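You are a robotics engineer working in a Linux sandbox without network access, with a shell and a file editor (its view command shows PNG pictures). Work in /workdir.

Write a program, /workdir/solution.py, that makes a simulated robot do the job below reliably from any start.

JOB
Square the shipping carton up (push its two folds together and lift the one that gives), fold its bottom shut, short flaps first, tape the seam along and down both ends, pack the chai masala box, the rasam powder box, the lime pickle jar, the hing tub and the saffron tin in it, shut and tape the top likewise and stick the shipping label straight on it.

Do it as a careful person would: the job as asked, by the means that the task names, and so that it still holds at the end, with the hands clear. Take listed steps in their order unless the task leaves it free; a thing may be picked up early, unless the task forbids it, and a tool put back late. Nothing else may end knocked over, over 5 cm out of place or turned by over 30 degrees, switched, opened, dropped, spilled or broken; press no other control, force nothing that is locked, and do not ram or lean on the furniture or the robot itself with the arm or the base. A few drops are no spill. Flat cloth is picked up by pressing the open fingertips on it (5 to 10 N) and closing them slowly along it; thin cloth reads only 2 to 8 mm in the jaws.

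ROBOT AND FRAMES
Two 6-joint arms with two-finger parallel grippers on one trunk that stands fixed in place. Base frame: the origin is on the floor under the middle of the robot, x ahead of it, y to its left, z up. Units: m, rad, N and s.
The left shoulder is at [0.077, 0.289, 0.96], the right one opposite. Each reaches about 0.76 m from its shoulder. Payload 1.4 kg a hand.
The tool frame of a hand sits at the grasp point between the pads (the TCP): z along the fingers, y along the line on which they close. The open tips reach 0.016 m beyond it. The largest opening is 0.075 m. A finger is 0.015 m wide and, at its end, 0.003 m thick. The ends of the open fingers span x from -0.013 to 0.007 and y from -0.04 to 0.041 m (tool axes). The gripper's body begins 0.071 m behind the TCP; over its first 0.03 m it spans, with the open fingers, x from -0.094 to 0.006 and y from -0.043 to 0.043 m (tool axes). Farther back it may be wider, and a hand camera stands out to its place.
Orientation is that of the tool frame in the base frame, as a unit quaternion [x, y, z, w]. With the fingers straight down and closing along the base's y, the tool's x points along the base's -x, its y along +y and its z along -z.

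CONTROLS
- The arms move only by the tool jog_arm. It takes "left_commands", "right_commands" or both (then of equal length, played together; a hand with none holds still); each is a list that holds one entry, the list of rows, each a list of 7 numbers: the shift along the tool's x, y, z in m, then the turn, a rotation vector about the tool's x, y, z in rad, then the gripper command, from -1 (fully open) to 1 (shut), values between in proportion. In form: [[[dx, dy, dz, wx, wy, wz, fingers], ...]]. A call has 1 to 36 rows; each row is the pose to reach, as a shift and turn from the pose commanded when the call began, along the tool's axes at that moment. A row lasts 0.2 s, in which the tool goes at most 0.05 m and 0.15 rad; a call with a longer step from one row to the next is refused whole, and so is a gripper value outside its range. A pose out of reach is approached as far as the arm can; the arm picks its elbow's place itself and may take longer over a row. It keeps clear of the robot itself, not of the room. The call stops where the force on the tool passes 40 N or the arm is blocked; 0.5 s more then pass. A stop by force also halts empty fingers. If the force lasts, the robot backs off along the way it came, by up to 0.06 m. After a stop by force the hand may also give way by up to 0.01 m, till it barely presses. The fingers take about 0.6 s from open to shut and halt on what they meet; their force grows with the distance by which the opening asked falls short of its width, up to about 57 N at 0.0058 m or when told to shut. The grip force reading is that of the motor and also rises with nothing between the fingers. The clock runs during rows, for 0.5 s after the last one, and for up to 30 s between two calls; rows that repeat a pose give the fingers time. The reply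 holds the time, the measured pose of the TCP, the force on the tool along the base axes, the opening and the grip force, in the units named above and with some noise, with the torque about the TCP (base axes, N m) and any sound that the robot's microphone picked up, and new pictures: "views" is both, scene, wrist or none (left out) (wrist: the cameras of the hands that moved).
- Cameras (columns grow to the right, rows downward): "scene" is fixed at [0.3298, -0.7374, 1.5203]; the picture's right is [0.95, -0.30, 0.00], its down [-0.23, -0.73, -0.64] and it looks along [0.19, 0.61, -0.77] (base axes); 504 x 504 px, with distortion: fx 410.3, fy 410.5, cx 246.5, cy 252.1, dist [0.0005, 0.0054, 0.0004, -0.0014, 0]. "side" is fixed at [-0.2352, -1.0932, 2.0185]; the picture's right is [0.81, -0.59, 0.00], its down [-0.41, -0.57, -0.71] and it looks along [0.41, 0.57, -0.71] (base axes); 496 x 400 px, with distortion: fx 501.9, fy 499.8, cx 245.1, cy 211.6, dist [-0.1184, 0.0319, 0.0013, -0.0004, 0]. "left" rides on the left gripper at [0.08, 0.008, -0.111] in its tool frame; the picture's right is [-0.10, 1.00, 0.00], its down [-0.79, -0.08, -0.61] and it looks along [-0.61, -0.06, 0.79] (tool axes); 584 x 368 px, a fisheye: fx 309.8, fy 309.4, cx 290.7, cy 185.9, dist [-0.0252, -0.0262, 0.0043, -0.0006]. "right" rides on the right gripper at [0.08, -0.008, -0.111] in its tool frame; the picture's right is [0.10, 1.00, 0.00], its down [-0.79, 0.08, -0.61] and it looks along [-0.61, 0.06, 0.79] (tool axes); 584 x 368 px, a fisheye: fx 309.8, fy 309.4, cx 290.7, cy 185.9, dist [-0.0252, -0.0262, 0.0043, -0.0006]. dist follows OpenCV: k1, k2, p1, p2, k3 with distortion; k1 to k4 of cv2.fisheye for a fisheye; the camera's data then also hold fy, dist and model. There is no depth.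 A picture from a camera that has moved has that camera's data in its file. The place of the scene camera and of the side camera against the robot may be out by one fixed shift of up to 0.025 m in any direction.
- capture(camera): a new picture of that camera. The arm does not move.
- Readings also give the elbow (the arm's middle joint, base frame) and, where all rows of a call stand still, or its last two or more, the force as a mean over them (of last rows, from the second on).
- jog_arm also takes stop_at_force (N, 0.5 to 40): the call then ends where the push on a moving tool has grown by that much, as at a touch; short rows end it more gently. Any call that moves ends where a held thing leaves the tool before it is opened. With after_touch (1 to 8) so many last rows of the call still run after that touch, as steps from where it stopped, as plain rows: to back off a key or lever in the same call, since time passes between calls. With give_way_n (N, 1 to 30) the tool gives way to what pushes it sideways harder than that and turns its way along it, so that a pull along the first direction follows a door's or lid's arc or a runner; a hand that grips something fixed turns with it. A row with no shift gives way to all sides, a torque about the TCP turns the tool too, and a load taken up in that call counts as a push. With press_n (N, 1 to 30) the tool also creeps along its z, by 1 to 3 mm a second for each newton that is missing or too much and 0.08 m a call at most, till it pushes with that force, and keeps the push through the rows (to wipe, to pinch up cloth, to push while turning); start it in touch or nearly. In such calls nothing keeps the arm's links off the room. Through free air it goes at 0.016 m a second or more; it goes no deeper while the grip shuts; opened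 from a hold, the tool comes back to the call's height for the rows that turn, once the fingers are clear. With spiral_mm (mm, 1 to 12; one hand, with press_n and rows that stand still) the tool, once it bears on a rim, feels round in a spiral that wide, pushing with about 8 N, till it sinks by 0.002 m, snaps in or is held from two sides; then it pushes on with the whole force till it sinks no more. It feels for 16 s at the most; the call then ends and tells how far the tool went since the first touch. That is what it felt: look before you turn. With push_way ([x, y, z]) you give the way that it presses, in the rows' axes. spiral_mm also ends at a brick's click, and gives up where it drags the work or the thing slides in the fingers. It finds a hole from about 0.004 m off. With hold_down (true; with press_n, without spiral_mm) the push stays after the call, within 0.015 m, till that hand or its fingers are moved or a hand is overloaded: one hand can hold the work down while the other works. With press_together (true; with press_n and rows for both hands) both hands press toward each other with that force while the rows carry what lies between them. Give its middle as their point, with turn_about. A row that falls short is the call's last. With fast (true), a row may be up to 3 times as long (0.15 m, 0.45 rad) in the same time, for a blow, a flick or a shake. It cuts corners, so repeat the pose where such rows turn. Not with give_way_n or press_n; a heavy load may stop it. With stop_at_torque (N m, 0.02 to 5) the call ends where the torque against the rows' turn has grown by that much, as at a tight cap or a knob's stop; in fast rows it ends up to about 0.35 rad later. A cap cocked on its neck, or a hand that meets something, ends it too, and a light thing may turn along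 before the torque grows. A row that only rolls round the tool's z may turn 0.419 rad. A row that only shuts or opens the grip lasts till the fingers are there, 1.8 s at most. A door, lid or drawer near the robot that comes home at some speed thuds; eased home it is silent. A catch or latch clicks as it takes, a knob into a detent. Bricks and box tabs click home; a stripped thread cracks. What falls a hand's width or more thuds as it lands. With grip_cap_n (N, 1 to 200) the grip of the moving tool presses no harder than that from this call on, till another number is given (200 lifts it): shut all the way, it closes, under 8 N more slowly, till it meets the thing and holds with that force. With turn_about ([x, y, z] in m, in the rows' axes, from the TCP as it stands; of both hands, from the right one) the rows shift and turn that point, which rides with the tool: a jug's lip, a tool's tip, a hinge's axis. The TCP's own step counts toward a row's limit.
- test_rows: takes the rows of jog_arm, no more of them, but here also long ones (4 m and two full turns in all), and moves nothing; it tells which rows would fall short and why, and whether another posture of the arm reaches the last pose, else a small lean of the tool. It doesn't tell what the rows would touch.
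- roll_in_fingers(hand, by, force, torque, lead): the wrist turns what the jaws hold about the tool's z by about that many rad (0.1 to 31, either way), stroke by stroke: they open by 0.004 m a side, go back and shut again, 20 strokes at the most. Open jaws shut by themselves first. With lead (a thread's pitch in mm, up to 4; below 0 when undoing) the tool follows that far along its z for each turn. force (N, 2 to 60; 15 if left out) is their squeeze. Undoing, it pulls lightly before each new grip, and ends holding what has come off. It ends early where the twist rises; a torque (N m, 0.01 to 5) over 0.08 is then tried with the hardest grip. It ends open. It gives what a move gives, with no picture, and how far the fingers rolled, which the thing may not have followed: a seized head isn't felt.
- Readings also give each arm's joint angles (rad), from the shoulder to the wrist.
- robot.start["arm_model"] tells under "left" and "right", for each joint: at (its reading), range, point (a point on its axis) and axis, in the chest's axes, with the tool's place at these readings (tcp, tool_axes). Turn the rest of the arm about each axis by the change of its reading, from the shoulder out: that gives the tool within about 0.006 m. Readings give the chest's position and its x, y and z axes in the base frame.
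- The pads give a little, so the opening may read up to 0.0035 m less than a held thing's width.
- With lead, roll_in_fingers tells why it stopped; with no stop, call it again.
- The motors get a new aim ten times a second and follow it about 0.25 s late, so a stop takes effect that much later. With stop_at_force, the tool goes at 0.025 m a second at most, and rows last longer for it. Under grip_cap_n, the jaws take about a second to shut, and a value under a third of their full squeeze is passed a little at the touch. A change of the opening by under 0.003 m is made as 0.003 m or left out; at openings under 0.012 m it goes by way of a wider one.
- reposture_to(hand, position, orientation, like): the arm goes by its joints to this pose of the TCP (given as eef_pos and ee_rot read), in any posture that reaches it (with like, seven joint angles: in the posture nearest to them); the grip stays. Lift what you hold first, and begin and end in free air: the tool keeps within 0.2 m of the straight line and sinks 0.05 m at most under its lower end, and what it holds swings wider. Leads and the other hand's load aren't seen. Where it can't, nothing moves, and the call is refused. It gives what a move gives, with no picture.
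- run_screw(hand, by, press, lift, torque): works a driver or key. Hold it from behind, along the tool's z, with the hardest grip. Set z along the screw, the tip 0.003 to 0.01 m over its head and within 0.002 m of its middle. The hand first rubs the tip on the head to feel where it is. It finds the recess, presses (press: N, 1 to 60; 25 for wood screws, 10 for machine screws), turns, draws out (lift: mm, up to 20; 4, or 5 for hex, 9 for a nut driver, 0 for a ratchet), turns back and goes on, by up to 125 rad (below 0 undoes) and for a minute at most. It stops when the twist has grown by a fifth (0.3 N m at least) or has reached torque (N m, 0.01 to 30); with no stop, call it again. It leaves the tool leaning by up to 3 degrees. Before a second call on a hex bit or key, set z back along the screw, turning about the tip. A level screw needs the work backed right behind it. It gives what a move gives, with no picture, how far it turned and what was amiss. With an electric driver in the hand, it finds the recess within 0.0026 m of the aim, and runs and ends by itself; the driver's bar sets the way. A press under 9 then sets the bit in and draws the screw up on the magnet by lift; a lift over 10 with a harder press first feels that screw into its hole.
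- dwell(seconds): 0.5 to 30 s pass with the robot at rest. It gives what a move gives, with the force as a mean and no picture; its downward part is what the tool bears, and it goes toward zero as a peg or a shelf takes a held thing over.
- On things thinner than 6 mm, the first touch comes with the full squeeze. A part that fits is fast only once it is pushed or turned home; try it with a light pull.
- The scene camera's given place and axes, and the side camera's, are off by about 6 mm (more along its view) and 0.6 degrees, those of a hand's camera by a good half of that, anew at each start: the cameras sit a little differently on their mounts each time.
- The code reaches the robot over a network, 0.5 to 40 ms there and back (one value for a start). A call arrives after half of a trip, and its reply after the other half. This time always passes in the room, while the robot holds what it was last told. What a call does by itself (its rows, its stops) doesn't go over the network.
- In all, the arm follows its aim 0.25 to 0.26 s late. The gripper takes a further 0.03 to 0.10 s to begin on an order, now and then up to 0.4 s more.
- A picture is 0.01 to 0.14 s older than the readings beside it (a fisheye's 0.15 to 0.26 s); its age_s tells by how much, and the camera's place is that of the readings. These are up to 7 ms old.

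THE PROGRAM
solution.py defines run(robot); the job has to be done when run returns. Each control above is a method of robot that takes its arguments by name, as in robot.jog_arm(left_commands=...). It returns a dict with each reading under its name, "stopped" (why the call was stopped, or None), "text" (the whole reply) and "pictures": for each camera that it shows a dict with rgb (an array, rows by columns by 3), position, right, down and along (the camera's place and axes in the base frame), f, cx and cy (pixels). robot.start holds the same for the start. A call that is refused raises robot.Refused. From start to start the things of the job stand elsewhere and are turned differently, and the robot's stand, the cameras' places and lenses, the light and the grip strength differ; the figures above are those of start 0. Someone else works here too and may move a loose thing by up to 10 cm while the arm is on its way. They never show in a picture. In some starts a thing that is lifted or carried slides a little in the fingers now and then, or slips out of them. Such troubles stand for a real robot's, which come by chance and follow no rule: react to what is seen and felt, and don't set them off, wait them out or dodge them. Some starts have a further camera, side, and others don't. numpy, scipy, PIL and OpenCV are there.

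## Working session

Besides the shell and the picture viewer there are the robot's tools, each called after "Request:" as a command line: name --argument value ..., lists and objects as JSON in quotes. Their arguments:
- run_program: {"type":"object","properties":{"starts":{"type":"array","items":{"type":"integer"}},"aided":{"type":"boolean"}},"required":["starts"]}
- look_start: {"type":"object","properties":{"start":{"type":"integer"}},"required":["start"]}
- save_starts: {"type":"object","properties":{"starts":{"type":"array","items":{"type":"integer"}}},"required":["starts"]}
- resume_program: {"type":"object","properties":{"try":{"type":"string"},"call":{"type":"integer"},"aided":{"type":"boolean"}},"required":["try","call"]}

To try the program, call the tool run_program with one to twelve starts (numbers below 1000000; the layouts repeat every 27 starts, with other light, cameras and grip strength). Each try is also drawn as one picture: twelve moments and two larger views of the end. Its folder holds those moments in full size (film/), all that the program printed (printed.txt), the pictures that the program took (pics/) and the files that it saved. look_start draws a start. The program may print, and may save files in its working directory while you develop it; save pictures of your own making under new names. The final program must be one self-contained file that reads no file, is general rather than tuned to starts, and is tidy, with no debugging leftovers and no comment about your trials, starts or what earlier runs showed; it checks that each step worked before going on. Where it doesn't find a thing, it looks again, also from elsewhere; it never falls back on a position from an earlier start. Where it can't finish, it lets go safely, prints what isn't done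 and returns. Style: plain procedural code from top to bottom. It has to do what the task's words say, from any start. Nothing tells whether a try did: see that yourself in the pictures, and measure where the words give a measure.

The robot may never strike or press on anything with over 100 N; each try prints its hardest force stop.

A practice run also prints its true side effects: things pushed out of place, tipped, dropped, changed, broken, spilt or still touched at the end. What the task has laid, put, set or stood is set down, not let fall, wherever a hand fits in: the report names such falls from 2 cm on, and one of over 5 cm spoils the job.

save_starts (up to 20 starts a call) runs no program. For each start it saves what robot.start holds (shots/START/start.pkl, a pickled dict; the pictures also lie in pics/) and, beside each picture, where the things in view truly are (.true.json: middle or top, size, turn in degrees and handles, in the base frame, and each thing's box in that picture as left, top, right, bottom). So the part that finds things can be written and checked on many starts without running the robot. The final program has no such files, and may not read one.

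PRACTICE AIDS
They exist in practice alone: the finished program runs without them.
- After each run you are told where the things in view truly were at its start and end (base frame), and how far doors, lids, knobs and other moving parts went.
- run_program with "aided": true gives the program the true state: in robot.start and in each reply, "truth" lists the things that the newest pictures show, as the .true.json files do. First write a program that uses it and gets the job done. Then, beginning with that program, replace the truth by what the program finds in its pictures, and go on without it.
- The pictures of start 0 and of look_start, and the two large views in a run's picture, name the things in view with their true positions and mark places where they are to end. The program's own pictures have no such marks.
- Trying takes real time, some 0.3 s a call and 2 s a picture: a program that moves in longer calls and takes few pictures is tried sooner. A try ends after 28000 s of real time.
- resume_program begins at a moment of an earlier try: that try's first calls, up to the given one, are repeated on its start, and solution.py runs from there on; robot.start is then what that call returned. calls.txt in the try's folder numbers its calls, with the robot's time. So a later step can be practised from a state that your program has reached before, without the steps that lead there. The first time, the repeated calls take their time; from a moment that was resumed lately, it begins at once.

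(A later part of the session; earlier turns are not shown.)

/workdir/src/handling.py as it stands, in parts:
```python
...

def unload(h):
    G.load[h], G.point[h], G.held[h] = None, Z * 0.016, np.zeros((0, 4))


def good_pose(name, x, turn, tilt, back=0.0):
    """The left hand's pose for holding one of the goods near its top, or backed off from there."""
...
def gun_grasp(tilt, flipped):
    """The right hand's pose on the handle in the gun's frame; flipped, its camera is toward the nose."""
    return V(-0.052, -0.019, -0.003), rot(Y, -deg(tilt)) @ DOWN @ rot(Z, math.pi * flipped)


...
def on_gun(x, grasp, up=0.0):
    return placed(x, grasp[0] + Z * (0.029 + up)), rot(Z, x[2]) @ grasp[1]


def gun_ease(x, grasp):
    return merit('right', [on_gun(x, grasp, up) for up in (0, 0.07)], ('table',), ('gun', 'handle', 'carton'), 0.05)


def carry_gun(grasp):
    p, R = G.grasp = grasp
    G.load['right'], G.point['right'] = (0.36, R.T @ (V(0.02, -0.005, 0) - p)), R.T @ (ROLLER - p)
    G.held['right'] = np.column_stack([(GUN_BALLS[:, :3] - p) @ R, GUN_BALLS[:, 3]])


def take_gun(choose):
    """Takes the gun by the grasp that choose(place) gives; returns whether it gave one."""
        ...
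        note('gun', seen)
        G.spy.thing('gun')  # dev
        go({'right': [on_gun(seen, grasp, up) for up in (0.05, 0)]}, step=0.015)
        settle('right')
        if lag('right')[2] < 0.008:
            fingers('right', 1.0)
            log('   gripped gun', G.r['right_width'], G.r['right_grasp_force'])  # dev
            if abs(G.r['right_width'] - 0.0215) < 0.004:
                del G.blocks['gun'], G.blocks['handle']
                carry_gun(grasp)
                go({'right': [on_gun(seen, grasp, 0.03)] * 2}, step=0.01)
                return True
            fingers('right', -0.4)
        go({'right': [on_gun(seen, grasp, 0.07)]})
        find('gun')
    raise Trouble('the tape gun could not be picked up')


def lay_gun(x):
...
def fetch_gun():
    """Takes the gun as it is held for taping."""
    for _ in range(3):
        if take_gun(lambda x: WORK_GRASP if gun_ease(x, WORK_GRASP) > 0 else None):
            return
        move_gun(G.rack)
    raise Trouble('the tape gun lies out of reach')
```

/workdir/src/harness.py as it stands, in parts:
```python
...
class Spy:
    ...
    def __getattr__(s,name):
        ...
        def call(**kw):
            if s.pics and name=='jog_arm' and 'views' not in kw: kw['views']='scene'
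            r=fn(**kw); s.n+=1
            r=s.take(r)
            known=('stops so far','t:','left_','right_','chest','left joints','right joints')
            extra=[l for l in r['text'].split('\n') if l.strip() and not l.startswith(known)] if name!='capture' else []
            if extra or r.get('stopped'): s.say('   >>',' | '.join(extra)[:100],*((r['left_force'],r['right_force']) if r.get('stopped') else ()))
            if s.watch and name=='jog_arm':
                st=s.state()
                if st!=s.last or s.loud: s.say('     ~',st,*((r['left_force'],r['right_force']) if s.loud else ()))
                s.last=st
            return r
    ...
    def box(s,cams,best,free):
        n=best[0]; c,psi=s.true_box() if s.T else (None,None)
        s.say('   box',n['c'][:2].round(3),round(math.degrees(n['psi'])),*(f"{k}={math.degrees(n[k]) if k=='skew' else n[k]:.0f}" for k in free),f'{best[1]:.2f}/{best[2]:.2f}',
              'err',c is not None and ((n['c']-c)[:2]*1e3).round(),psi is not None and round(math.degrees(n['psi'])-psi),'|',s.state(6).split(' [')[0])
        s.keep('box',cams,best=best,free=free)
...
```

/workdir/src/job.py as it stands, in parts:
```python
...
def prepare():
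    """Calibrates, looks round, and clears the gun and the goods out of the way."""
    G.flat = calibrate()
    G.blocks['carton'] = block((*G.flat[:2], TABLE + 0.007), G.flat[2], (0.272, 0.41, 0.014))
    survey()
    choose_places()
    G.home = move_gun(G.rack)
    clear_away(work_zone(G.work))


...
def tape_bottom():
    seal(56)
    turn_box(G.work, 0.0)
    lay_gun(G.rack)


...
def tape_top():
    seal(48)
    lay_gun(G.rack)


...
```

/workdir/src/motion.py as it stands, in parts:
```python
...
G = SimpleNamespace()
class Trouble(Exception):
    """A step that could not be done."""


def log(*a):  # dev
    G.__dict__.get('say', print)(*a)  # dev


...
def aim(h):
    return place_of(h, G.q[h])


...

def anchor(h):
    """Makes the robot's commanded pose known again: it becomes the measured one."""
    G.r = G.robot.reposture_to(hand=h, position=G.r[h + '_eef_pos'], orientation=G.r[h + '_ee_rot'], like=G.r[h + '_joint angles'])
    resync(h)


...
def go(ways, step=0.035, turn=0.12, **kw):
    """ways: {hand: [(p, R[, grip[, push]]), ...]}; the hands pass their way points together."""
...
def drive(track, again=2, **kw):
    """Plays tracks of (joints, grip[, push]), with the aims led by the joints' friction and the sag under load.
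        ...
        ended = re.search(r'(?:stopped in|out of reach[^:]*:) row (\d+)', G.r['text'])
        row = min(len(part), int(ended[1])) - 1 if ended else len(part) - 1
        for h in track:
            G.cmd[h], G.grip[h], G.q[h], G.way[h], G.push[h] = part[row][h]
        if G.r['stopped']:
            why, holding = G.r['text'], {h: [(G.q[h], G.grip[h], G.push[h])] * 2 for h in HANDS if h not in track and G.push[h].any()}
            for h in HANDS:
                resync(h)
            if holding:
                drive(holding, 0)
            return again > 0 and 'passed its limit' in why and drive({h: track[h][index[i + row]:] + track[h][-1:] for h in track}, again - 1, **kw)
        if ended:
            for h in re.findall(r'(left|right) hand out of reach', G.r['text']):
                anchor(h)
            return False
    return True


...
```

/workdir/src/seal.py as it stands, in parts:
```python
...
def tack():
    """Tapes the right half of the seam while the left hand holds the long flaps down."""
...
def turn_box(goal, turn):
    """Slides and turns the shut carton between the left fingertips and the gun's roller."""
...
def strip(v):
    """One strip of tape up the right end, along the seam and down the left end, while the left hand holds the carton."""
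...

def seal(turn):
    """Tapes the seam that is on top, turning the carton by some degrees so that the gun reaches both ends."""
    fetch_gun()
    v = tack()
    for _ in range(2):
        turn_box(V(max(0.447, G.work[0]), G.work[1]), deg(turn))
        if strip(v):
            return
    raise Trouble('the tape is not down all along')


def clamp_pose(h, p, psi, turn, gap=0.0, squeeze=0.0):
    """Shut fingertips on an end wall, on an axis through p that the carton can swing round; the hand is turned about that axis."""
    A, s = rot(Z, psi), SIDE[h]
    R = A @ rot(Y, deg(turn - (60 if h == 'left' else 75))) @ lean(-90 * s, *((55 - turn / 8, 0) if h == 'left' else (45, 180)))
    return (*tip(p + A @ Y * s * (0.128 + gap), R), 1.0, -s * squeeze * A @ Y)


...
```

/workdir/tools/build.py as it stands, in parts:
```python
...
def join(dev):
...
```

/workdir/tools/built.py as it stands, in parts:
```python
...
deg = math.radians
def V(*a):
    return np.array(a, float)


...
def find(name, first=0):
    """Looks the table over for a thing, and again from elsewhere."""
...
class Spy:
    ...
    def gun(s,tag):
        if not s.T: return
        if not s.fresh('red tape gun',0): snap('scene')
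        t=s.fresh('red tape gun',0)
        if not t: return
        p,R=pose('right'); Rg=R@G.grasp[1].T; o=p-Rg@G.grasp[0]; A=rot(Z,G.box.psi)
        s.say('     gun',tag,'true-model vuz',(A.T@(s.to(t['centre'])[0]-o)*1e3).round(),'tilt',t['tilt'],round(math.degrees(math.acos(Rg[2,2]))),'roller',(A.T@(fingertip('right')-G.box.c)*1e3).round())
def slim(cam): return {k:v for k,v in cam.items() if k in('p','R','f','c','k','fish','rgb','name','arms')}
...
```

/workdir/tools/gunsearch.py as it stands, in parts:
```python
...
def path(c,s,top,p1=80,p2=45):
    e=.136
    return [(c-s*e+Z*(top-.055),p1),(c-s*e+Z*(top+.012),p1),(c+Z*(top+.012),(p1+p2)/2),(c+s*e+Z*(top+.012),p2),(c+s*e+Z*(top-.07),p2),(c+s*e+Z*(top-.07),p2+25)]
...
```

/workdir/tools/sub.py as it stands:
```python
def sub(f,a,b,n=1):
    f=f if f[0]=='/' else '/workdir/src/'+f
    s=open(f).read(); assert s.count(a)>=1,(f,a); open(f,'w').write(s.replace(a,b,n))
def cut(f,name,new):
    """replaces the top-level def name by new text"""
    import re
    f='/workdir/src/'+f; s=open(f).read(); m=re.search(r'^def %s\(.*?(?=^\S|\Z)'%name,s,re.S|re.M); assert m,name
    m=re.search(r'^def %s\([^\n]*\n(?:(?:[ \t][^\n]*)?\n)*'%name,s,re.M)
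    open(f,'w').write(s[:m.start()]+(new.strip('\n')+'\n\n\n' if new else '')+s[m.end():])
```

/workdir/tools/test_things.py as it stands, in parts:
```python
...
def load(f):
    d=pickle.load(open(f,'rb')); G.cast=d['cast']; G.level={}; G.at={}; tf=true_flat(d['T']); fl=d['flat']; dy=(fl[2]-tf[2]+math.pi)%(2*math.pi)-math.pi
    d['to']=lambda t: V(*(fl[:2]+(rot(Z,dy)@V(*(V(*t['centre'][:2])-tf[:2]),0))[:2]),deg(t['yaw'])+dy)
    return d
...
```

View /workdir/v/a.png

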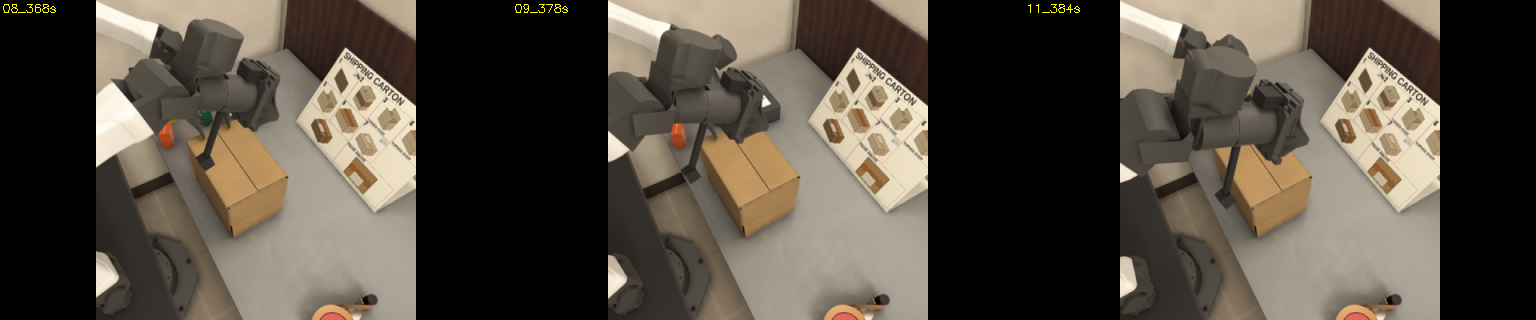

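```bash
cd /workdir && python3 - <<'E'
import sys; sys.path.insert(0,'tools')
from sub import *
sub('motion.py','''    """A step that could not be done."""
''','''    """A step that could not be done."""


class Slipped(Trouble):
    """What a hand carried has left it."""
''')
sub('motion.py','''            if holding:
                drive(holding, 0)
''','''            if holding:
                drive(holding, 0)
            for h in re.findall(r'(left|right) hand\\): the held thing left', why):
                if G.load[h]:
                    unload(h)
                    raise Slipped(f'something slipped out of the {h} hand')
''')
cut('handling.py','unload','')
sub('motion.py','def anchor(h):','''def unload(h):
    G.load[h], G.point[h], G.held[h] = None, Z * 0.016, np.zeros((0, 4))


def anchor(h):''')
sub('handling.py','''                del G.blocks['gun'], G.blocks['handle']
                carry_gun(grasp)
                go({'right': [on_gun(seen, grasp, 0.03)] * 2}, step=0.01)
                return True
''','''                del G.blocks['gun'], G.blocks['handle']
                carry_gun(grasp)
                go({'right': [on_gun(seen, grasp, 0.03)] * 2}, step=0.01)
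                return True
''')
cut('handling.py','move_gun','''def with_gun(work):
    """Does some work with the gun, and anew when the gun slips out of the hand."""
    for _ in range(4):
        try:
            return work()
        except Slipped:
            p, R = aim('right')
            go({'right': [(p, R, -0.4, 0 * Z), (p + Z * 0.05, R)]})
            find('gun')
    raise Trouble('the tape gun keeps slipping')


def move_gun(goal):
    """Lays the gun elsewhere; returns where it was."""
    def choose(x):
        places.append(x)
        ways = [gun_grasp(tilt, flipped) for flipped in (False, True) for tilt in (15, 25, 5, 35, 45)]
        return max(ways, key=lambda g: min(gun_ease(x, g), gun_ease(goal, g)))
    places = []
    with_gun(lambda: take_gun(choose) and lay_gun(goal))
    return places[0]
''')
cut('seal.py','seal','''def seal(turn):
    """Tapes the seam that is on top, turning the carton by some degrees so that the gun reaches both ends."""
    def work():
        fetch_gun()
        if not tacked:
            tacked.append(tack())
        while len(strips) < 3 and not any(strips):
            turn_box(V(max(0.447, G.work[0]), G.work[1]), deg(turn))
            strips.append(strip(tacked[0]))
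        if G.box.legs:
            turn_box(G.work, 0.0)
        lay_gun(G.rack)
    tacked, strips = [], []
    with_gun(work)
    if not any(strips):
        raise Trouble('the tape is not down all along')
''')
sub('job.py','''    seal(56)
    turn_box(G.work, 0.0)
    lay_gun(G.rack)
''','''    seal(56)
''')
sub('job.py','''    seal(48)
    lay_gun(G.rack)
''','''    seal(48)
''')
sub('harness.py',"' | '.join(extra)[:100]","' | '.join(extra)[:130]")
E
python3 tools/build.py "last=10,watch=(5,7),src='084_start5',first=4"; LAST=4 python3 tools/dry.py 5 2>&1 | head -1; cat src/erect.py
```

```text
5 [ 0.47 -0.2 ] [ 0.44 -0.14] 325s |  | eased 3:fold_short/r=5 4:turn_box/r=3
from handling import *


def edge_pose(h, x, half, off, inward, along, gap=0.0, up=0.0, squeeze=0.0):
    """Shut fingertips on the table with their flat side against the left or right edge of the flat carton at x."""
    A, s = rot(Z, x[2]), SIDE[h]
    up += math.sin(deg(along)) * (0.005 if along > 0 else -0.011)
    R = A @ rot(Y, -deg(along)) @ lean(-90 * s, inward, -90 * s)
    return (*tip(placed(x, V(off, s * (half + 0.003 + gap), up)), R), 1.0, -s * squeeze * A @ Y)


def drag_plan(x, goal):
    """A way to slide the flat carton toward a goal between two fingertips: by its folds, or by its ends while it lies crosswise.

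    Returns the poses as a function of the share of the way, and where the carton then lies."""
    quarter = math.copysign(math.pi / 2, x[2]) if abs(x[2]) > deg(55) else 0.0
    half, start, end = 0.134 if quarter else 0.205, V(x[0], x[1], x[2] - quarter), V(*goal, -quarter / 2)
    leans = [V(inward, along) for inward in (12, 2, 22, -10) for along in (10, 20, 0, 30, -10, 40, -20, -30)]

    def ease(h, k, off, angles):
        return merit(h, [edge_pose(h, start + (end - start) * k, half, off, *angles, gap) for gap in (0, 0.02)], ('table', 'carton'), GOODS, 0.0)
    best = (-1, None, None)
    for off in (0, -0.05, 0.05, -0.1, 0.1):
        ends = {h: [max(leans, key=lambda a: ease(h, k, off, a)) for k in (0, 1)] for h in HANDS}
        worst = min(ease(h, k, off, a + (b - a) * k) for h, (a, b) in ends.items() for k in (0, 0.25, 0.5, 0.75, 1))
        if worst > best[0] + 0.003:
            best = (worst, off, ends)
    worst, off, ends = best
    log('   drag', x.round(3), round(worst, 3), off, ends)  # dev

    def poses(k, **kw):
        return {h: edge_pose(h, start + (end - start) * k, half, off, *(a + (b - a) * k), **kw) for h, (a, b) in ends.items()}
    return poses, end + V(0, 0, quarter)


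def flat_outline(x):
    return placed(x, [(a, b, 0.02) for a in np.linspace(-0.136, 0.136, 9) for b in np.linspace(-0.205, 0.205, 13)])


def room_for(poses, points):
    """Balls that cover the left arm in some poses, and some points."""
    return np.vstack([np.column_stack([points, np.full(len(points), 0.015)])] + [np.column_stack(balls('left', reach('left', *e[:2]), 0.0)) for e in poses])


def clear_away(zone):
    """Sets aside the goods that are in or near some balls, or in those that were cleared before."""
    G.needed = np.vstack([G.needed, zone])
    for _ in range(8):
        near = [name for name in GOODS if in_the_way(G.at[name], GOODS[name][2], 0.008)]
        if not near:
            return
        log('   in the way', near)  # dev
        if not any(park(name) for name in near + sorted(GOODS.keys() - near, key=lambda name: G.at[name][1])):
            break
    raise Trouble('the goods could not be cleared away')


def make_good(poses):
    """Two hands that slide a thing between them fall short of their poses; aims farther till they are there."""
    more = dict.fromkeys(HANDS, 0.0)
    across = unit(poses['left'][0] - poses['right'][0])
    for _ in range(3):
        short = {h: (poses[h][0] + poses[h][1] @ G.point[h] - fingertip(h)) * (1, 1, 0) for h in HANDS}
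        apart = across * (across @ (short['left'] - short['right'])) / 2
        short = {h: short[h] - SIDE[h] * apart for h in HANDS}
        log('   short of', *((short[h] * 1000).round() for h in HANDS))  # dev
        if max(map(np.linalg.norm, short.values())) < 0.006:
            return
        more = {h: np.clip(more[h] + short[h], -0.03, 0.03) for h in HANDS}
        together([{h: (poses[h][0] + more[h], *poses[h][1:]) for h in HANDS}] * 2, step=0.008)


def align(x):
    """Slides the flat carton to where it is opened; returns its place."""
    for attempt in range(6):
        x[2] = (x[2] + math.pi) % (2 * math.pi) - math.pi
        if np.abs(x[:2] - G.bench).max() < 0.015 + 0.003 * attempt and abs(x[2]) < deg(4 + attempt):
            return x
        poses, end = drag_plan(x, G.bench)
        clear_away(room_for([poses(k, gap=gap)['left'] for k, gap in ((0, 0.02), (0, 0), (0.5, 0), (1, 0))], np.vstack([flat_outline(x + (end - x) * k) for k in (0.25, 0.5, 1)])))
        travel(poses(0, gap=0.02, up=0.03), grip=1.0)
        up = 0.003 - 0.001 * attempt
        together([poses(0, gap=0.014, up=0.012)], step=0.012)
        together([poses(0, gap=0.012, up=up)], step=0.003)
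        settle(*HANDS)
        together([poses(0, up=up, squeeze=squeeze) for squeeze in (0, 2, 4)], step=0.006)
        together([poses(k, up=up, squeeze=4) for k in (0.5, 1, 1)], step=0.012, turn=0.06)
        make_good(poses(1, up=up, squeeze=4))
        together([poses(1, up=up), poses(1, gap=0.012, up=0.005), poses(1, gap=0.015, up=0.04)], step=0.012)
        G.blocks['carton'] = block((*end[:2], TABLE + 0.007), end[2], (0.272, 0.41, 0.014))
        x = see_flat(end)
    raise Trouble('the flat carton could not be slid into place')


def fold_poses(x, along):
    """Poses of both fingertips on the folds of the carton at x as a function of the walls' angle.

    tilt is that of the lower long wall, which rolls on its right corner; that corner lies at y."""
    A = rot(Z, x[2])
    first = {'left': A @ rot(Y, -deg(along)) @ lean(-90, 15, -90), 'right': A @ rot(Y, -deg(5)) @ lean(90, -8, 90)}
    last = {'left': A @ rot(Y, -deg(30)) @ lean(-90, 35, -90), 'right': A @ rot(Y, -deg(12)) @ lean(90, 27, 90)}

    def poses(angle, tilt, y, squeeze=0.0, down=0.0, gap=0.0, up=0.0):
        u, w = (V(0, math.cos(deg(a)), math.sin(deg(a))) for a in (tilt, 180 - angle + tilt))
        corner, n, k = V(0, y, 0.004), V(0, w[2], -w[1]), min(1, angle / 60)
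        at = {'left': corner + LONG * u + (0.012 * w + 0.007 * n if angle > 80 else 0.003 * u - Z * 0.004),
              'right': corner + (WIDE - 0.012 * (angle > 70) + 0.003 * (1 - k)) * w - 0.007 * k * n - Z * 0.003 * (angle == 0)}
        share, push = {'left': (angle - 45) / 40, 'right': (angle - 15) / 60}, A @ unit(at['right'] - at['left']) * squeeze
        return {h: (*tip(placed(x, at[h] + V(0, SIDE[h] * gap, up)), between((X, first[h]), (X, last[h]), np.clip(share[h], 0, 1))[1]), 1.0,
                    SIDE[h] * push - Z * down * (h == 'left')) for h in HANDS}
    return poses


def opening(x):
    """The poses for opening the carton at x that suit the left arm best, and the room that they need."""
    def some(poses):
        return [poses(*e, gap=0.015)['left'] for e in ((0, 0, -0.035), (45, 0, -0.05), (60, 0, -0.06), (75, 0, -0.07), (90, 0, -0.06), (100, 20, -0.05))]
    poses = max((fold_poses(x, along) for along in (12, 18, 24, 30, 36)), key=lambda poses: merit('left', some(poses)[:2], ('table', 'carton'), GOODS, 0.0))
    return poses, room_for(some(poses), flat_outline(x))


def crack(poses, force):
    """Pushes the two folds together and lifts the right one; returns whether it gave."""
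    travel(poses(0, 0, -0.035, gap=0.015, up=0.04), grip=1.0)
    together([poses(0, 0, -0.035, gap=0.012, up=0.008)], step=0.012)
    settle(*HANDS)
    together([poses(0, 0, -0.035, gap=0.01)], step=0.002)
    together([poses(0, 0, -0.035, 0, 3, gap=0.008)] + [poses(0, 0, -0.035, squeeze, 5) for squeeze in (0, 3, 5, 8, 8)], step=0.005)
    steps = [poses(0, 0, -0.035, squeeze, 6) for squeeze in (8, *np.linspace(10, force, 8), *np.linspace(force, 14, 4))]
    for s in steps:
        s['right'] = (s['right'][0] + Z * 0.034, *s['right'][1:3], s['right'][3] - Z)
    together(steps, step=0.006)
    apart = np.linalg.norm(fingertip('left') - fingertip('right'))
    log('   crack', force, round(apart, 3), *((fingertip(h)[2] - TABLE).round(3) for h in HANDS))  # dev
    return apart > 0.37 and fingertip('right')[2] > TABLE + 0.02


def bend_open(poses):
    """Raises the walls and bends them well past square, since they spring back."""
    together([poses(20, 0, -0.035, 12, 5), poses(30, 0, -0.04, 11, 5), poses(45, 0, -0.05, 9, 4), poses(60, 0, -0.06, 7, 4), poses(75, 0, -0.07, 4, 2)], step=0.012)
    log('   75', round(np.linalg.norm(fingertip('left') - fingertip('right')), 3), *((lag(h) * 1000).round() for h in HANDS))  # dev
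    over = [(85, 5, -0.06), (100, 20, -0.05), (110, 30, -0.04), (120, 38, -0.02), (135, 50, 0), (150, 62, 0.02)]
    together([poses(*e, 3) for e in over], step=0.012)
    log('   150', round(np.linalg.norm(fingertip('left') - fingertip('right')), 3), *((lag(h) * 1000).round() for h in HANDS))  # dev
    dwell(1)
    together([poses(*e) for e in (over[4], over[3], over[1], (90, 0, -0.06))], step=0.012)
    go({'left': [(aim('left')[0] + V(0, 0.03, 0.03), aim('left')[1])], 'right': [(aim('right')[0] + V(0, -0.11, 0.04), aim('right')[1])]})


def note_lying(x):
    G.lying = x
    G.blocks['carton'] = block((*x[:2], TABLE + WIDE / 2 * math.cos(x[3])), x[2], (0.272, LONG - WIDE * math.sin(x[3]), WIDE * math.cos(x[3]) + 0.004))


def square_up():
    """Opens the flat carton to a tube that lies on a long wall."""
    x = see_flat(G.flat)
    for attempt in range(4):
        x = align(x)
        poses, zone = opening(x)
        clear_away(zone)
        if crack(poses, 29 + 2 * attempt):
            bend_open(poses)
        else:
            together([poses(0, 0, -0.035, gap=0.01, up=0.03), poses(0, 0, -0.035, gap=0.015, up=0.06)])
        guess = V(*placed(x, V(0, 0.035, 0))[:2], x[2], deg(-18))
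        note_lying(guess)
        seen, sure = see_lying(guess)
        note_lying(seen)
        if sure > 0.9 and seen[3] > deg(-35):
            return
        x = see_flat(x)
    raise Trouble('the carton would not open')


def pinched(h):
    """Whether a hand's shut fingers hold card or paper."""
    return G.r[h + '_width'] > 0.0012 or G.r[h + '_grasp_force'] > 1.12 * G.empty[h]


def raise_poses(x, goal):
    """The right hand's poses for standing the lying carton on its top flaps: it takes the upper bottom flap and draws the far edge toward a goal."""
    pivot, high = placed(x, V(0.133, WIDE / 2 * math.sin(x[3]), 0.005)), WIDE * math.cos(x[3]) - 0.002

    def at(k, tilt, wrist, bend=None, lower=0.0, off=0.0, grip=1.0):
        A = rot(Z, x[2] * (1 - k))
        hinge = pivot + (goal - pivot) * k + A @ rot(Y, deg(tilt)) @ V(-0.183, 0, high) - Z * lower
        B, F = A @ rot(Y, deg(90 - wrist)), A @ rot(Y, deg(90 - wrist if bend is None else bend))
        return tip(hinge - F @ X * FLAP + (B @ V(0.028, 0, off) if grip > 0.65 else (B + F) @ X * 0.014), B @ rot(Z, deg(-10)) @ lean(0, 90, -90), grip)
    p, R, _ = at(0, 0, 55, 0, 0, 0.012)
    reach = [(p - rot(Z, x[2]) @ X * 0.06, R, -1.0), (p, R, -1.0)]
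    pinch = [(*at(0, 0, 55, 21, 0, 0.01)[:2], 0.2), at(0, 0, 55, grip=0.7)] + [at(0, 0, 55)] * 3
    drag = [at(k, tilt, 55 - 10 * k, None, 0.004 * k) for k, tilt in ((0.1, 4), (0.3, 12), (0.5, 21), (0.75, 32), (1, 42))]
    over = [at(1, tilt, 45 - 17 * (tilt - 42) / 48, tilt + 2, 0.008, 0, grip) for tilt, grip in ((48, 0.6), (55, 0.4), (62, 0.2), (70, 0), (80, -0.2), (88, -0.4))]
    p, R, _ = over[-1]
    return reach, pinch, drag, over + [(p + V(-0.01, 0, 0.025), R, -0.8), (p + V(-0.03, 0, 0.05), R, -0.8)]


def stand_up():
    """Stands the lying carton up, bottom flaps on top."""
    for _ in range(3):
        goal = V(max(0.335, G.table[0] + 0.012), G.work[1] - 0.055, TABLE)
        reach, pinch, drag, over = raise_poses(G.lying, goal)
        travel({'right': reach[0]}, grip=-1.0)
        go({'right': reach[1:]}, step=0.02)
        go({'right': pinch}, step=0.008)
        log('   pinch', G.r['right_width'], G.r['right_grasp_force'])  # dev
        if pinched('right'):
            go({'right': drag}, step=0.015)
            go({'right': over}, step=0.012)
            set_box(c=V(goal[0] + 0.135, goal[1] + 0.03), psi=0.0, skew=deg(-20), legs=True, left=0, right=0, far=-5, near=0)
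            see_box(*HANDS, free=('skew',))
            if G.box.sure > 0.9:
                return
            for name in panels(G.box.c, 0, 0, G.box.flaps, True):
                del G.blocks[name]
        else:
            go({'right': reach[::-1]}, step=0.02)
        x, sure = see_lying(G.lying)
        note_lying(x)
        if sure < 0.85:
            break
    raise Trouble('the carton could not be stood up')
```

Request:
resume_program --try "084_start5" --call 169 --aided true

```text
start 5: the program ran to its end; ended at 812 s after 265 calls; force stops 0; side effects: none; picture: runs/088_start5/film.png
truly, at the start (base frame, m): shipping carton middle [0.478, -0.105, 0.742], turned -90.0 degrees; chai masala box middle [0.479, 0.19, 0.777], turned -68.0 degrees; shipping carton inside top [0.433, -0.105, 0.828], turned -90.0 degrees; rasam powder box middle [0.333, 0.112, 0.777], turned 81.0 degrees; lime pickle jar middle [0.588, 0.282, 0.775], turned -138.0 degrees; hing tub middle [0.658, 0.027, 0.771], turned -71.0 degrees; saffron tin middle [0.469, 0.352, 0.758], turned 96.0 degrees; shipping label middle [0.603, 0.14, 0.815], turned -90.0 degrees; shipping carton left bottom flap middle [0.388, -0.07, 0.749], turned to 0.0 degrees (shut 90.0, open 0.0); shipping carton front bottom flap middle [0.384, -0.105, 0.742], turned to 0.0 degrees (shut 90.0, open 0.0); shipping carton left wall middle [0.478, -0.07, 0.749], turned to 2.0 degrees (shut 90.0, open 0.0); shipping carton back bottom flap middle [0.384, -0.275, 0.752], turned to 0.0 degrees (shut 90.0, open 0.0); shipping carton right bottom flap middle [0.388, -0.31, 0.745], turned to -0.0 degrees (shut 90.0, open 0.0); shipping carton back wall middle [0.478, -0.275, 0.752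], turned to 178.0 degrees (shut 90.0, open 0.0); label feeder middle [0.629, 0.14, 0.777], turned -90.0 degrees; shipping carton left top flap middle [0.568, -0.07, 0.749], turned to 0.0 degrees (shut 90.0, open 0.0)
truly, at the end (base frame, m): shipping carton middle [0.413, -0.119, 0.876], turned -118.0 degrees; chai masala box middle [0.479, 0.19, 0.777], turned -68.0 degrees; shipping carton inside top [0.49, -0.159, 0.921], turned -118.0 degrees; rasam powder box middle [0.332, 0.16, 0.777], turned 63.0 degrees; lime pickle jar middle [0.588, 0.282, 0.775], turned -138.0 degrees; hing tub middle [0.376, 0.251, 0.771], turned -122.0 degrees; saffron tin middle [0.469, 0.352, 0.758], turned 96.0 degrees; shipping label middle [0.603, 0.14, 0.815], turned -90.0 degrees; red tape gun middle [0.446, -0.607, 0.769], turned 32.0 degrees; shipping carton front bottom flap middle [0.452, -0.139, 0.928], turned to 89.3 degrees (shut 90.0, open 0.0); shipping carton left bottom flap middle [0.526, -0.09, 0.923], turned to 89.7 degrees (shut 90.0, open 0.0); shipping carton left wall middle [0.547, -0.052, 0.876], turned to 89.5 degrees (shut 90.0, open 0.0); mustard cup middle [0.418, -1.03, 0.761], turned 0.0 degrees; shipping carton front top flap middle [0.414, -0.119, 0.783], turned to 0.3 degrees (shut 90.0, open 0.0); shipping carton right wall middle [0.434, -0.268, 0.876], turned to 89.5 degrees (shut 90.0, open 0.0); cardamom cup middle [0.513, -1.03, 0.761], turned 0.0 degrees
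truly, parts that move: shipping carton left bottom flap turns from 90 (shut) to 0 (open) degrees: 0 at the start, 0 to 90 on the way, 89.7 at the end; shipping carton front bottom flap turns from 90 (shut) to 0 (open) degrees: 0 at the start, 0 to 90.3 on the way, 89.3 at the end; shipping carton left wall turns from 90 (shut) to 0 (open) degrees: 2 at the start, 2 to 90.3 on the way, 89.5 at the end; shipping carton back bottom flap turns from 90 (shut) to 0 (open) degrees: 0 at the start, 0 to 90.3 on the way, 89.7 at the end; shipping carton right bottom flap turns from 90 (shut) to 0 (open) degrees: -0 at the start, -0 to 90 on the way, 89.7 at the end; shipping carton back wall turns from 90 (shut) to 0 (open) degrees: 178 at the start, 89.7 to 178 on the way, 90.5 at the end; shipping carton left top flap turns from 90 (shut) to 0 (open) degrees: 0 at the start, 0 to 0 on the way, -0 at the end; shipping carton front top flap turns from 90 (shut) to 0 (open) degrees: -0.2 at the start, -0.3 to 1.6 on the way, 0.3 at the end
```

```bash
cd /workdir; cat runs/088_start5/log.txt | cut -c1-150 | sed 's/true-model vuz//'
```

```text
[169 310s] == 4 taping the bottom
[176 321s]    gun at hover [-0.002 -0.002  0.017] 0.9939 0.8603
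[176 321s]      err gun [-2. -1.] 0 tilt 0
[180 326s]    gripped gun 0.0219 58.7
[185 338s]      gun tack  [-2.  2. -7.] tilt 89 90 roller [  1. -98.  46.]
[186 341s]    >> heard: rip, rip
[186 341s]      gun tack pressed  [-1.  1. -4.] tilt 91 91 roller [  6. -78.  18.]
[187 344s]    >> heard: rip, rip
[188 347s]    >> heard: snap
[193 353s]    box [ 0.444 -0.133] 1 far=95 near=88 1.00/0.98 err [-1.  2.] -1 | 
[196 362s]    short of [1. 0. 1.] [ 3.  0. -1.]
[201 368s]    box [ 0.445 -0.141] 54 0.99/0.98 err [ 1. -1.] 0 | 
[208 379s]      gun strip  [-2.  2. -7.] tilt 89 90 roller [   4. -150.  -42.]
[210 384s]    >> heard: rip
[210 384s]      gun leg  [-2. -4. -4.] tilt 87 88 roller [   4. -114.  -21.]
[212 390s]    >> heard: rip, snap
[212 390s]      gun corner  [-3. -3. -5.] tilt 80 81 roller [ -46. -104.  -34.]
[213 393s]      gun top  [-4. -4. -5.] tilt 76 76 roller [-80. -47. -29.]
[214 396s]      gun top  [-5. -4. -5.] tilt 74 75 roller [-86.   9. -25.]
[215 399s]      gun top  [-17.   2.  -0.] tilt 68 78 roller [-60.  65.  -3.]
[218 406s]      gun leg  [-16.   6.  -3.] tilt 75 81 roller [-54.  52.   5.]
[221 411s]      gun leg  [-15.   6.  -3.] tilt 75 81 roller [-45.  48.   6.]
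[224 417s]      gun leg  [-16.   6.  -3.] tilt 75 81 roller [-65.  54.   1.]
[227 423s]      gun leg  [-16.   7.  -3.] tilt 75 82 roller [-30.  48.   8.]
[230 429s]      gun leg  [-16.   6.  -3.] tilt 75 81 roller [-74.  55.  -3.]
[235 442s]    laid [True, True, False, False, False, False]
[238 442s]    box [ 0.37  -0.043] 11 1.00/0.98 err [-1.  6.] 0 | 
[241 452s]    short of [ 0. -5.  2.] [ 3. -5. -2.]
[242 453s]    short of [-0. -1.  2.] [ 2. -2. -2.]
[247 459s]    box [ 0.445 -0.144] 51 1.00/0.96 err [ 0. -1.] 1 | 
[250 468s]    short of [-2. -8.  2.] [ 6. -0. -2.]
[251 469s]    short of [-0. -1.  2.] [ 2. -1. -2.]
[256 475s]    box [ 0.443 -0.144] 49 0.99/0.96 err [-0.  1.] 0 | 
[259 482s]    short of [-2. -7.  2.] [ 6.  1. -2.]
[260 483s]    short of [-0. -1.  2.] [ 3.  0. -2.]
[265 489s]    box [ 0.443 -0.145] 47 1.00/0.96 err [0. 1.] 0 | 
[265 489s]    !! eased left 10 [ 0.483 -0.07   0.946]
[268 495s]    !! eased left 9 [ 0.483 -0.07   0.918]
[272 502s]      gun strip  [-16.   2.  -6.] tilt 75 90 roller [   5. -159.  -39.]
[272 502s]    !! eased left 9 [ 0.483 -0.07   0.916]
[273 503s]    !! eased left 9 [ 0.483 -0.07   0.916]
[274 506s]      gun leg  [-18.  -0.  -5.] tilt 68 84 roller [-18. -47. -27.]
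[274 506s]    !! eased left 9 [ 0.483 -0.07   0.916]
[275 508s]    !! eased left 9 [ 0.483 -0.07   0.916]
[276 509s]    !! eased left 9 [ 0.483 -0.07   0.916]
[277 512s]      gun leg  [-18.  -0.  -5.] tilt 69 85 roller [  2. -54. -27.]
[277 512s]    !! eased left 9 [ 0.483 -0.07   0.916]
[278 514s]    !! eased left 9 [ 0.483 -0.07   0.916]
[279 515s]    !! eased left 9 [ 0.483 -0.07   0.916]
[280 518s]      gun leg  [-18.  -0.  -5.] tilt 69 85 roller [-23. -44. -26.]
[280 518s]    !! eased left 9 [ 0.483 -0.07   0.916]
[281 520s]    !! eased left 9 [ 0.483 -0.07   0.916]
[282 522s]    !! eased left 9 [ 0.483 -0.07   0.916]
[283 525s]      gun leg  [-18.  -0.  -5.] tilt 69 84 roller [ 13. -57. -29.]
[283 525s]    !! eased left 9 [ 0.483 -0.07   0.916]
[284 527s]    !! eased left 9 [ 0.483 -0.07   0.916]
[285 528s]    !! eased left 9 [ 0.483 -0.07   0.916]
[286 532s]      gun leg  [-18.   0.  -4.] tilt 69 85 roller [-34. -39. -27.]
[286 532s]    !! eased left 9 [ 0.483 -0.07   0.916]
[288 538s]      gun corner  [-18.   0.  -2.] tilt 61 77 roller [-61. -42. -56.]
[289 541s]      gun top  [-19.  -1.  -2.] tilt 60 75 roller [-77. -19. -43.]
[290 544s]      gun top  [-19.  -1.  -2.] tilt 62 74 roller [-78.  23. -33.]
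[291 547s]      gun top  [-22.   0.  -0.] tilt 68 78 roller [-56.  61.  -2.]
[292 550s]    >> the left forearm leant on something, up to 9 N
[292 550s]    !! eased left 9 [ 0.483 -0.07   0.916]
[293 551s]    !! eased left 9 [ 0.483 -0.07   0.916]
[294 554s]      gun leg  [-21.   3.  -4.] tilt 74 81 roller [-51.  46.   4.]
[294 554s]    !! eased left 9 [ 0.483 -0.07   0.916]
[295 555s]    !! eased left 9 [ 0.483 -0.07   0.916]
[296 556s]    !! eased left 9 [ 0.483 -0.07   0.916]
[297 559s]    >> the left forearm leant on something, up to 6 N
[297 559s]      gun leg  [-24.   6.  -3.] tilt 73 81 roller [-38.  48.   2.]
[297 559s]    !! eased left 9 [ 0.483 -0.07   0.916]
[298 561s]    !! eased left 9 [ 0.483 -0.07   0.916]
[299 562s]    !! eased left 9 [ 0.483 -0.07   0.916]
[300 565s]      gun leg  [-25.   6.  -2.] tilt 72 82 roller [-51.  63. -15.]
[300 565s]    !! eased left 9 [ 0.483 -0.07   0.916]
[301 567s]    !! eased left 9 [ 0.483 -0.07   0.916]
[302 568s]    >> the left forearm leant on something, up to 11 N
[302 568s]    !! eased left 9 [ 0.483 -0.07   0.916]
[303 571s]    >> the left forearm leant on something, up to 10 N
[303 571s]      gun leg  [-25.   7.  -3.] tilt 73 81 roller [-28.  46.   4.]
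[303 571s]    !! eased left 9 [ 0.483 -0.07   0.916]
[304 573s]    !! eased left 9 [ 0.483 -0.07   0.916]
[305 574s]    !! eased left 9 [ 0.483 -0.07   0.916]
[306 577s]      gun leg  [-26.   8.  -2.] tilt 72 82 roller [-63.  62. -14.]
[306 577s]    !! eased left 9 [ 0.483 -0.07   0.916]
[308 582s]    >> the left forearm leant on something, up to 8 N
[308 582s]    !! eased left 9 [ 0.483 -0.07   0.916]
[311 591s]    laid [False, False, False, False, False, False]
[314 591s]    box [ 0.372 -0.03 ] 14 1.00/0.98 err [-3. 12.] 0 | 
[317 600s]    short of [ 1. -7.  3.] [ 7. -4. -3.]
[318 601s]    short of [-2. -2.  3.] [ 2. -2. -3.]
[323 607s]    box [ 0.448 -0.145] 44 1.00/0.96 err [-0.  1.] 0 | 
[326 615s]    short of [-1. -7.  3.] [ 6. -2. -3.]
[327 616s]    short of [-1. -1.  3.] [ 2. -2. -3.]
[332 622s]    box [ 0.453 -0.139] 44 1.00/0.96 err [0. 2.] 1 | 
[335 630s]    short of [ 1. -8.  3.] [ 8. -2. -3.]
[336 631s]    short of [-3. -0.  3.] [ 0. -2. -3.]
[341 637s]    box [ 0.459 -0.139] 44 1.00/0.96 err [0. 1.] 0 | 
[341 637s]    !! eased left 18 [ 0.503 -0.067  0.946]
[344 642s]    !! eased left 11 [ 0.502 -0.066  0.926]
[348 649s]      gun strip  [-28.   2.  -2.] tilt 65 91 roller [   8. -157.  -34.]
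[348 649s]    !! eased left 11 [ 0.504 -0.068  0.914]
[349 650s]    !! eased left 11 [ 0.504 -0.068  0.914]
[350 654s]      gun leg  [-29.  -1.   0.] tilt 57 83 roller [-22. -41. -30.]
[350 654s]    !! eased left 11 [ 0.504 -0.068  0.914]
[351 656s]    !! eased left 11 [ 0.504 -0.068  0.914]
[352 657s]    !! eased left 11 [ 0.504 -0.068  0.914]
[353 660s]      gun leg  [-28.  -0.   1.] tilt 58 84 roller [ -3. -52. -30.]
[353 660s]    !! eased left 11 [ 0.504 -0.068  0.914]
[354 662s]    !! eased left 9 [ 0.505 -0.068  0.913]
[355 664s]    !! eased left 11 [ 0.504 -0.068  0.914]
[356 667s]      gun leg  [-28.  -0.   0.] tilt 58 84 roller [-27. -39. -30.]
[356 667s]    !! eased left 11 [ 0.504 -0.068  0.914]
[357 669s]    !! eased left 10 [ 0.505 -0.068  0.914]
[358 670s]    !! eased left 11 [ 0.504 -0.068  0.914]
[359 674s]      gun leg  [-28.  -0.   1.] tilt 58 84 roller [  8. -58. -33.]
[359 674s]    !! eased left 11 [ 0.504 -0.068  0.914]
[360 676s]    !! eased left 10 [ 0.505 -0.068  0.914]
[361 677s]    !! eased left 11 [ 0.504 -0.068  0.914]
[362 681s]      gun leg  [-28.  -1.   0.] tilt 58 84 roller [-38. -32. -29.]
[362 681s]    !! eased left 11 [ 0.504 -0.068  0.914]
[364 688s]      gun corner  [-27.   2.   4.] tilt 51 76 roller [-65. -42. -57.]
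[365 690s]      gun top  [-27.   2.   5.] tilt 51 74 roller [-79. -18. -45.]
[366 693s]      gun top  [-28.   2.   4.] tilt 54 73 roller [-81.  19. -35.]
[367 696s]    >> the left forearm leant on something, up to 5 N
[367 696s]      gun top  [-29.   4.  -3.] tilt 64 84 roller [-12. 142. -55.]
[368 699s]    >> the left forearm leant on something, up to 10 N
[368 699s]    !! eased left 11 [ 0.504 -0.068  0.914]
[369 700s]    >> the left forearm leant on something, up to 7 N
[369 700s]    !! eased left 11 [ 0.504 -0.068  0.914]
[370 704s]    >> the left forearm leant on something, up to 5 N
[370 704s]      gun leg  [-27.   8.  -2.] tilt 72 82 roller [-47.  54.  -6.]
[370 704s]    !! eased left 11 [ 0.504 -0.068  0.914]
[371 705s]    !! eased left 11 [ 0.504 -0.068  0.914]
[372 706s]    >> left hand out of reach, approached as far as the arm can: row 2 (row 2: the arm would meet the other arm; short by 0.01 m and 0.03
[373 707s]    >> the left forearm leant on something, up to 4 N
[373 707s]    !! eased left 12 [ 0.507 -0.066  0.914]
[374 710s]    >> the left forearm leant on something, up to 5 N
[374 710s]      gun leg  [-28.   8.  -1.] tilt 72 81 roller [-37.  48.  -1.]
[374 710s]    !! eased left 11 [ 0.504 -0.068  0.914]
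[375 712s]    !! eased left 9 [ 0.505 -0.068  0.913]
[376 713s]    !! eased left 11 [ 0.504 -0.068  0.914]
[377 716s]      gun leg  [-28.   9.  -1.] tilt 70 82 roller [-52.  60. -15.]
[377 716s]    !! eased left 11 [ 0.504 -0.068  0.914]
[378 718s]    !! eased left 9 [ 0.505 -0.068  0.913]
[379 719s]    >> left hand out of reach, approached as far as the arm can: row 3 (row 3: the arm would meet the other arm; short by 0.014 m and 0.0
[381 721s]    !! eased left 11 [ 0.506 -0.065  0.914]
[382 722s]    >> right hand out of reach, approached as far as the arm can: row 3 (row 3: the arm would meet the other arm; short by 0.005 m and 0.
[383 723s]      gun leg  [-30.   6.  -3.] tilt 69 86 roller [ -1. 129. -38.]
[383 723s]    !! eased left 11 [ 0.505 -0.066  0.914]
[384 724s]    >> right hand out of reach, approached as far as the arm can: row 5 (row 5: the arm would meet the other arm; short by 0.014 m and 0.
[385 725s]    !! eased left 10 [ 0.505 -0.068  0.914]
[386 727s]    !! eased left 11 [ 0.504 -0.068  0.914]
[387 730s]      gun leg  [-29.   9.  -1.] tilt 72 83 roller [-70.  58.  -4.]
[387 730s]    !! eased left 11 [ 0.504 -0.068  0.914]
[389 735s]    >> the left forearm leant on something, up to 10 N
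[389 735s]    !! eased left 11 [ 0.504 -0.068  0.914]
[392 744s]    laid [False, False, False, False, False, False]
[395 744s]    box [ 0.41  -0.064] 3 1.00/0.97 err [-3.  6.] -1 | 
[398 754s]    short of [ 1. -6.  5.] [  5. -12.  -5.]
[399 755s]    short of [2. 3. 4.] [-2. -2. -4.]
[404 760s]    box [ 0.439 -0.151] -12 1.00/0.97 err [-5.  2.] 0 | 
[407 767s]    short of [ 6. -5.  4.] [ -2. -12.  -4.]
[408 769s]    short of [-3.  0.  6.] [-2. -7. -6.]
[409 770s]    short of [3. 3. 7.] [ 1. -5. -7.]
[415 776s]    box [ 0.48  -0.162] -21 1.00/0.97 err [-4.  1.] 1 | 
[415 776s]    !! eased left 20 [ 0.533 -0.005  0.906]
[416 781s]    !! eased left 11 [ 0.518 -0.011  0.903]
[417 783s]    !! eased left 9 [ 0.506 -0.025  0.904]
[418 787s]    short of [12. -8.  8.] [ -3. -19.  -8.]
[419 789s]    short of [-6.  1.  9.] [ -0. -10.  -9.]
[420 790s]    short of [-0.  5.  7.] [ 1. -4. -7.]
[426 796s]    box [ 0.488 -0.157] -27 1.00/0.97 err [-3.  1.] 1 | frontB=89
[434 812s]      err gun [-18.  -5.] -2 tilt 0
[434 812s] TROUBLE the tape is not down all along
```

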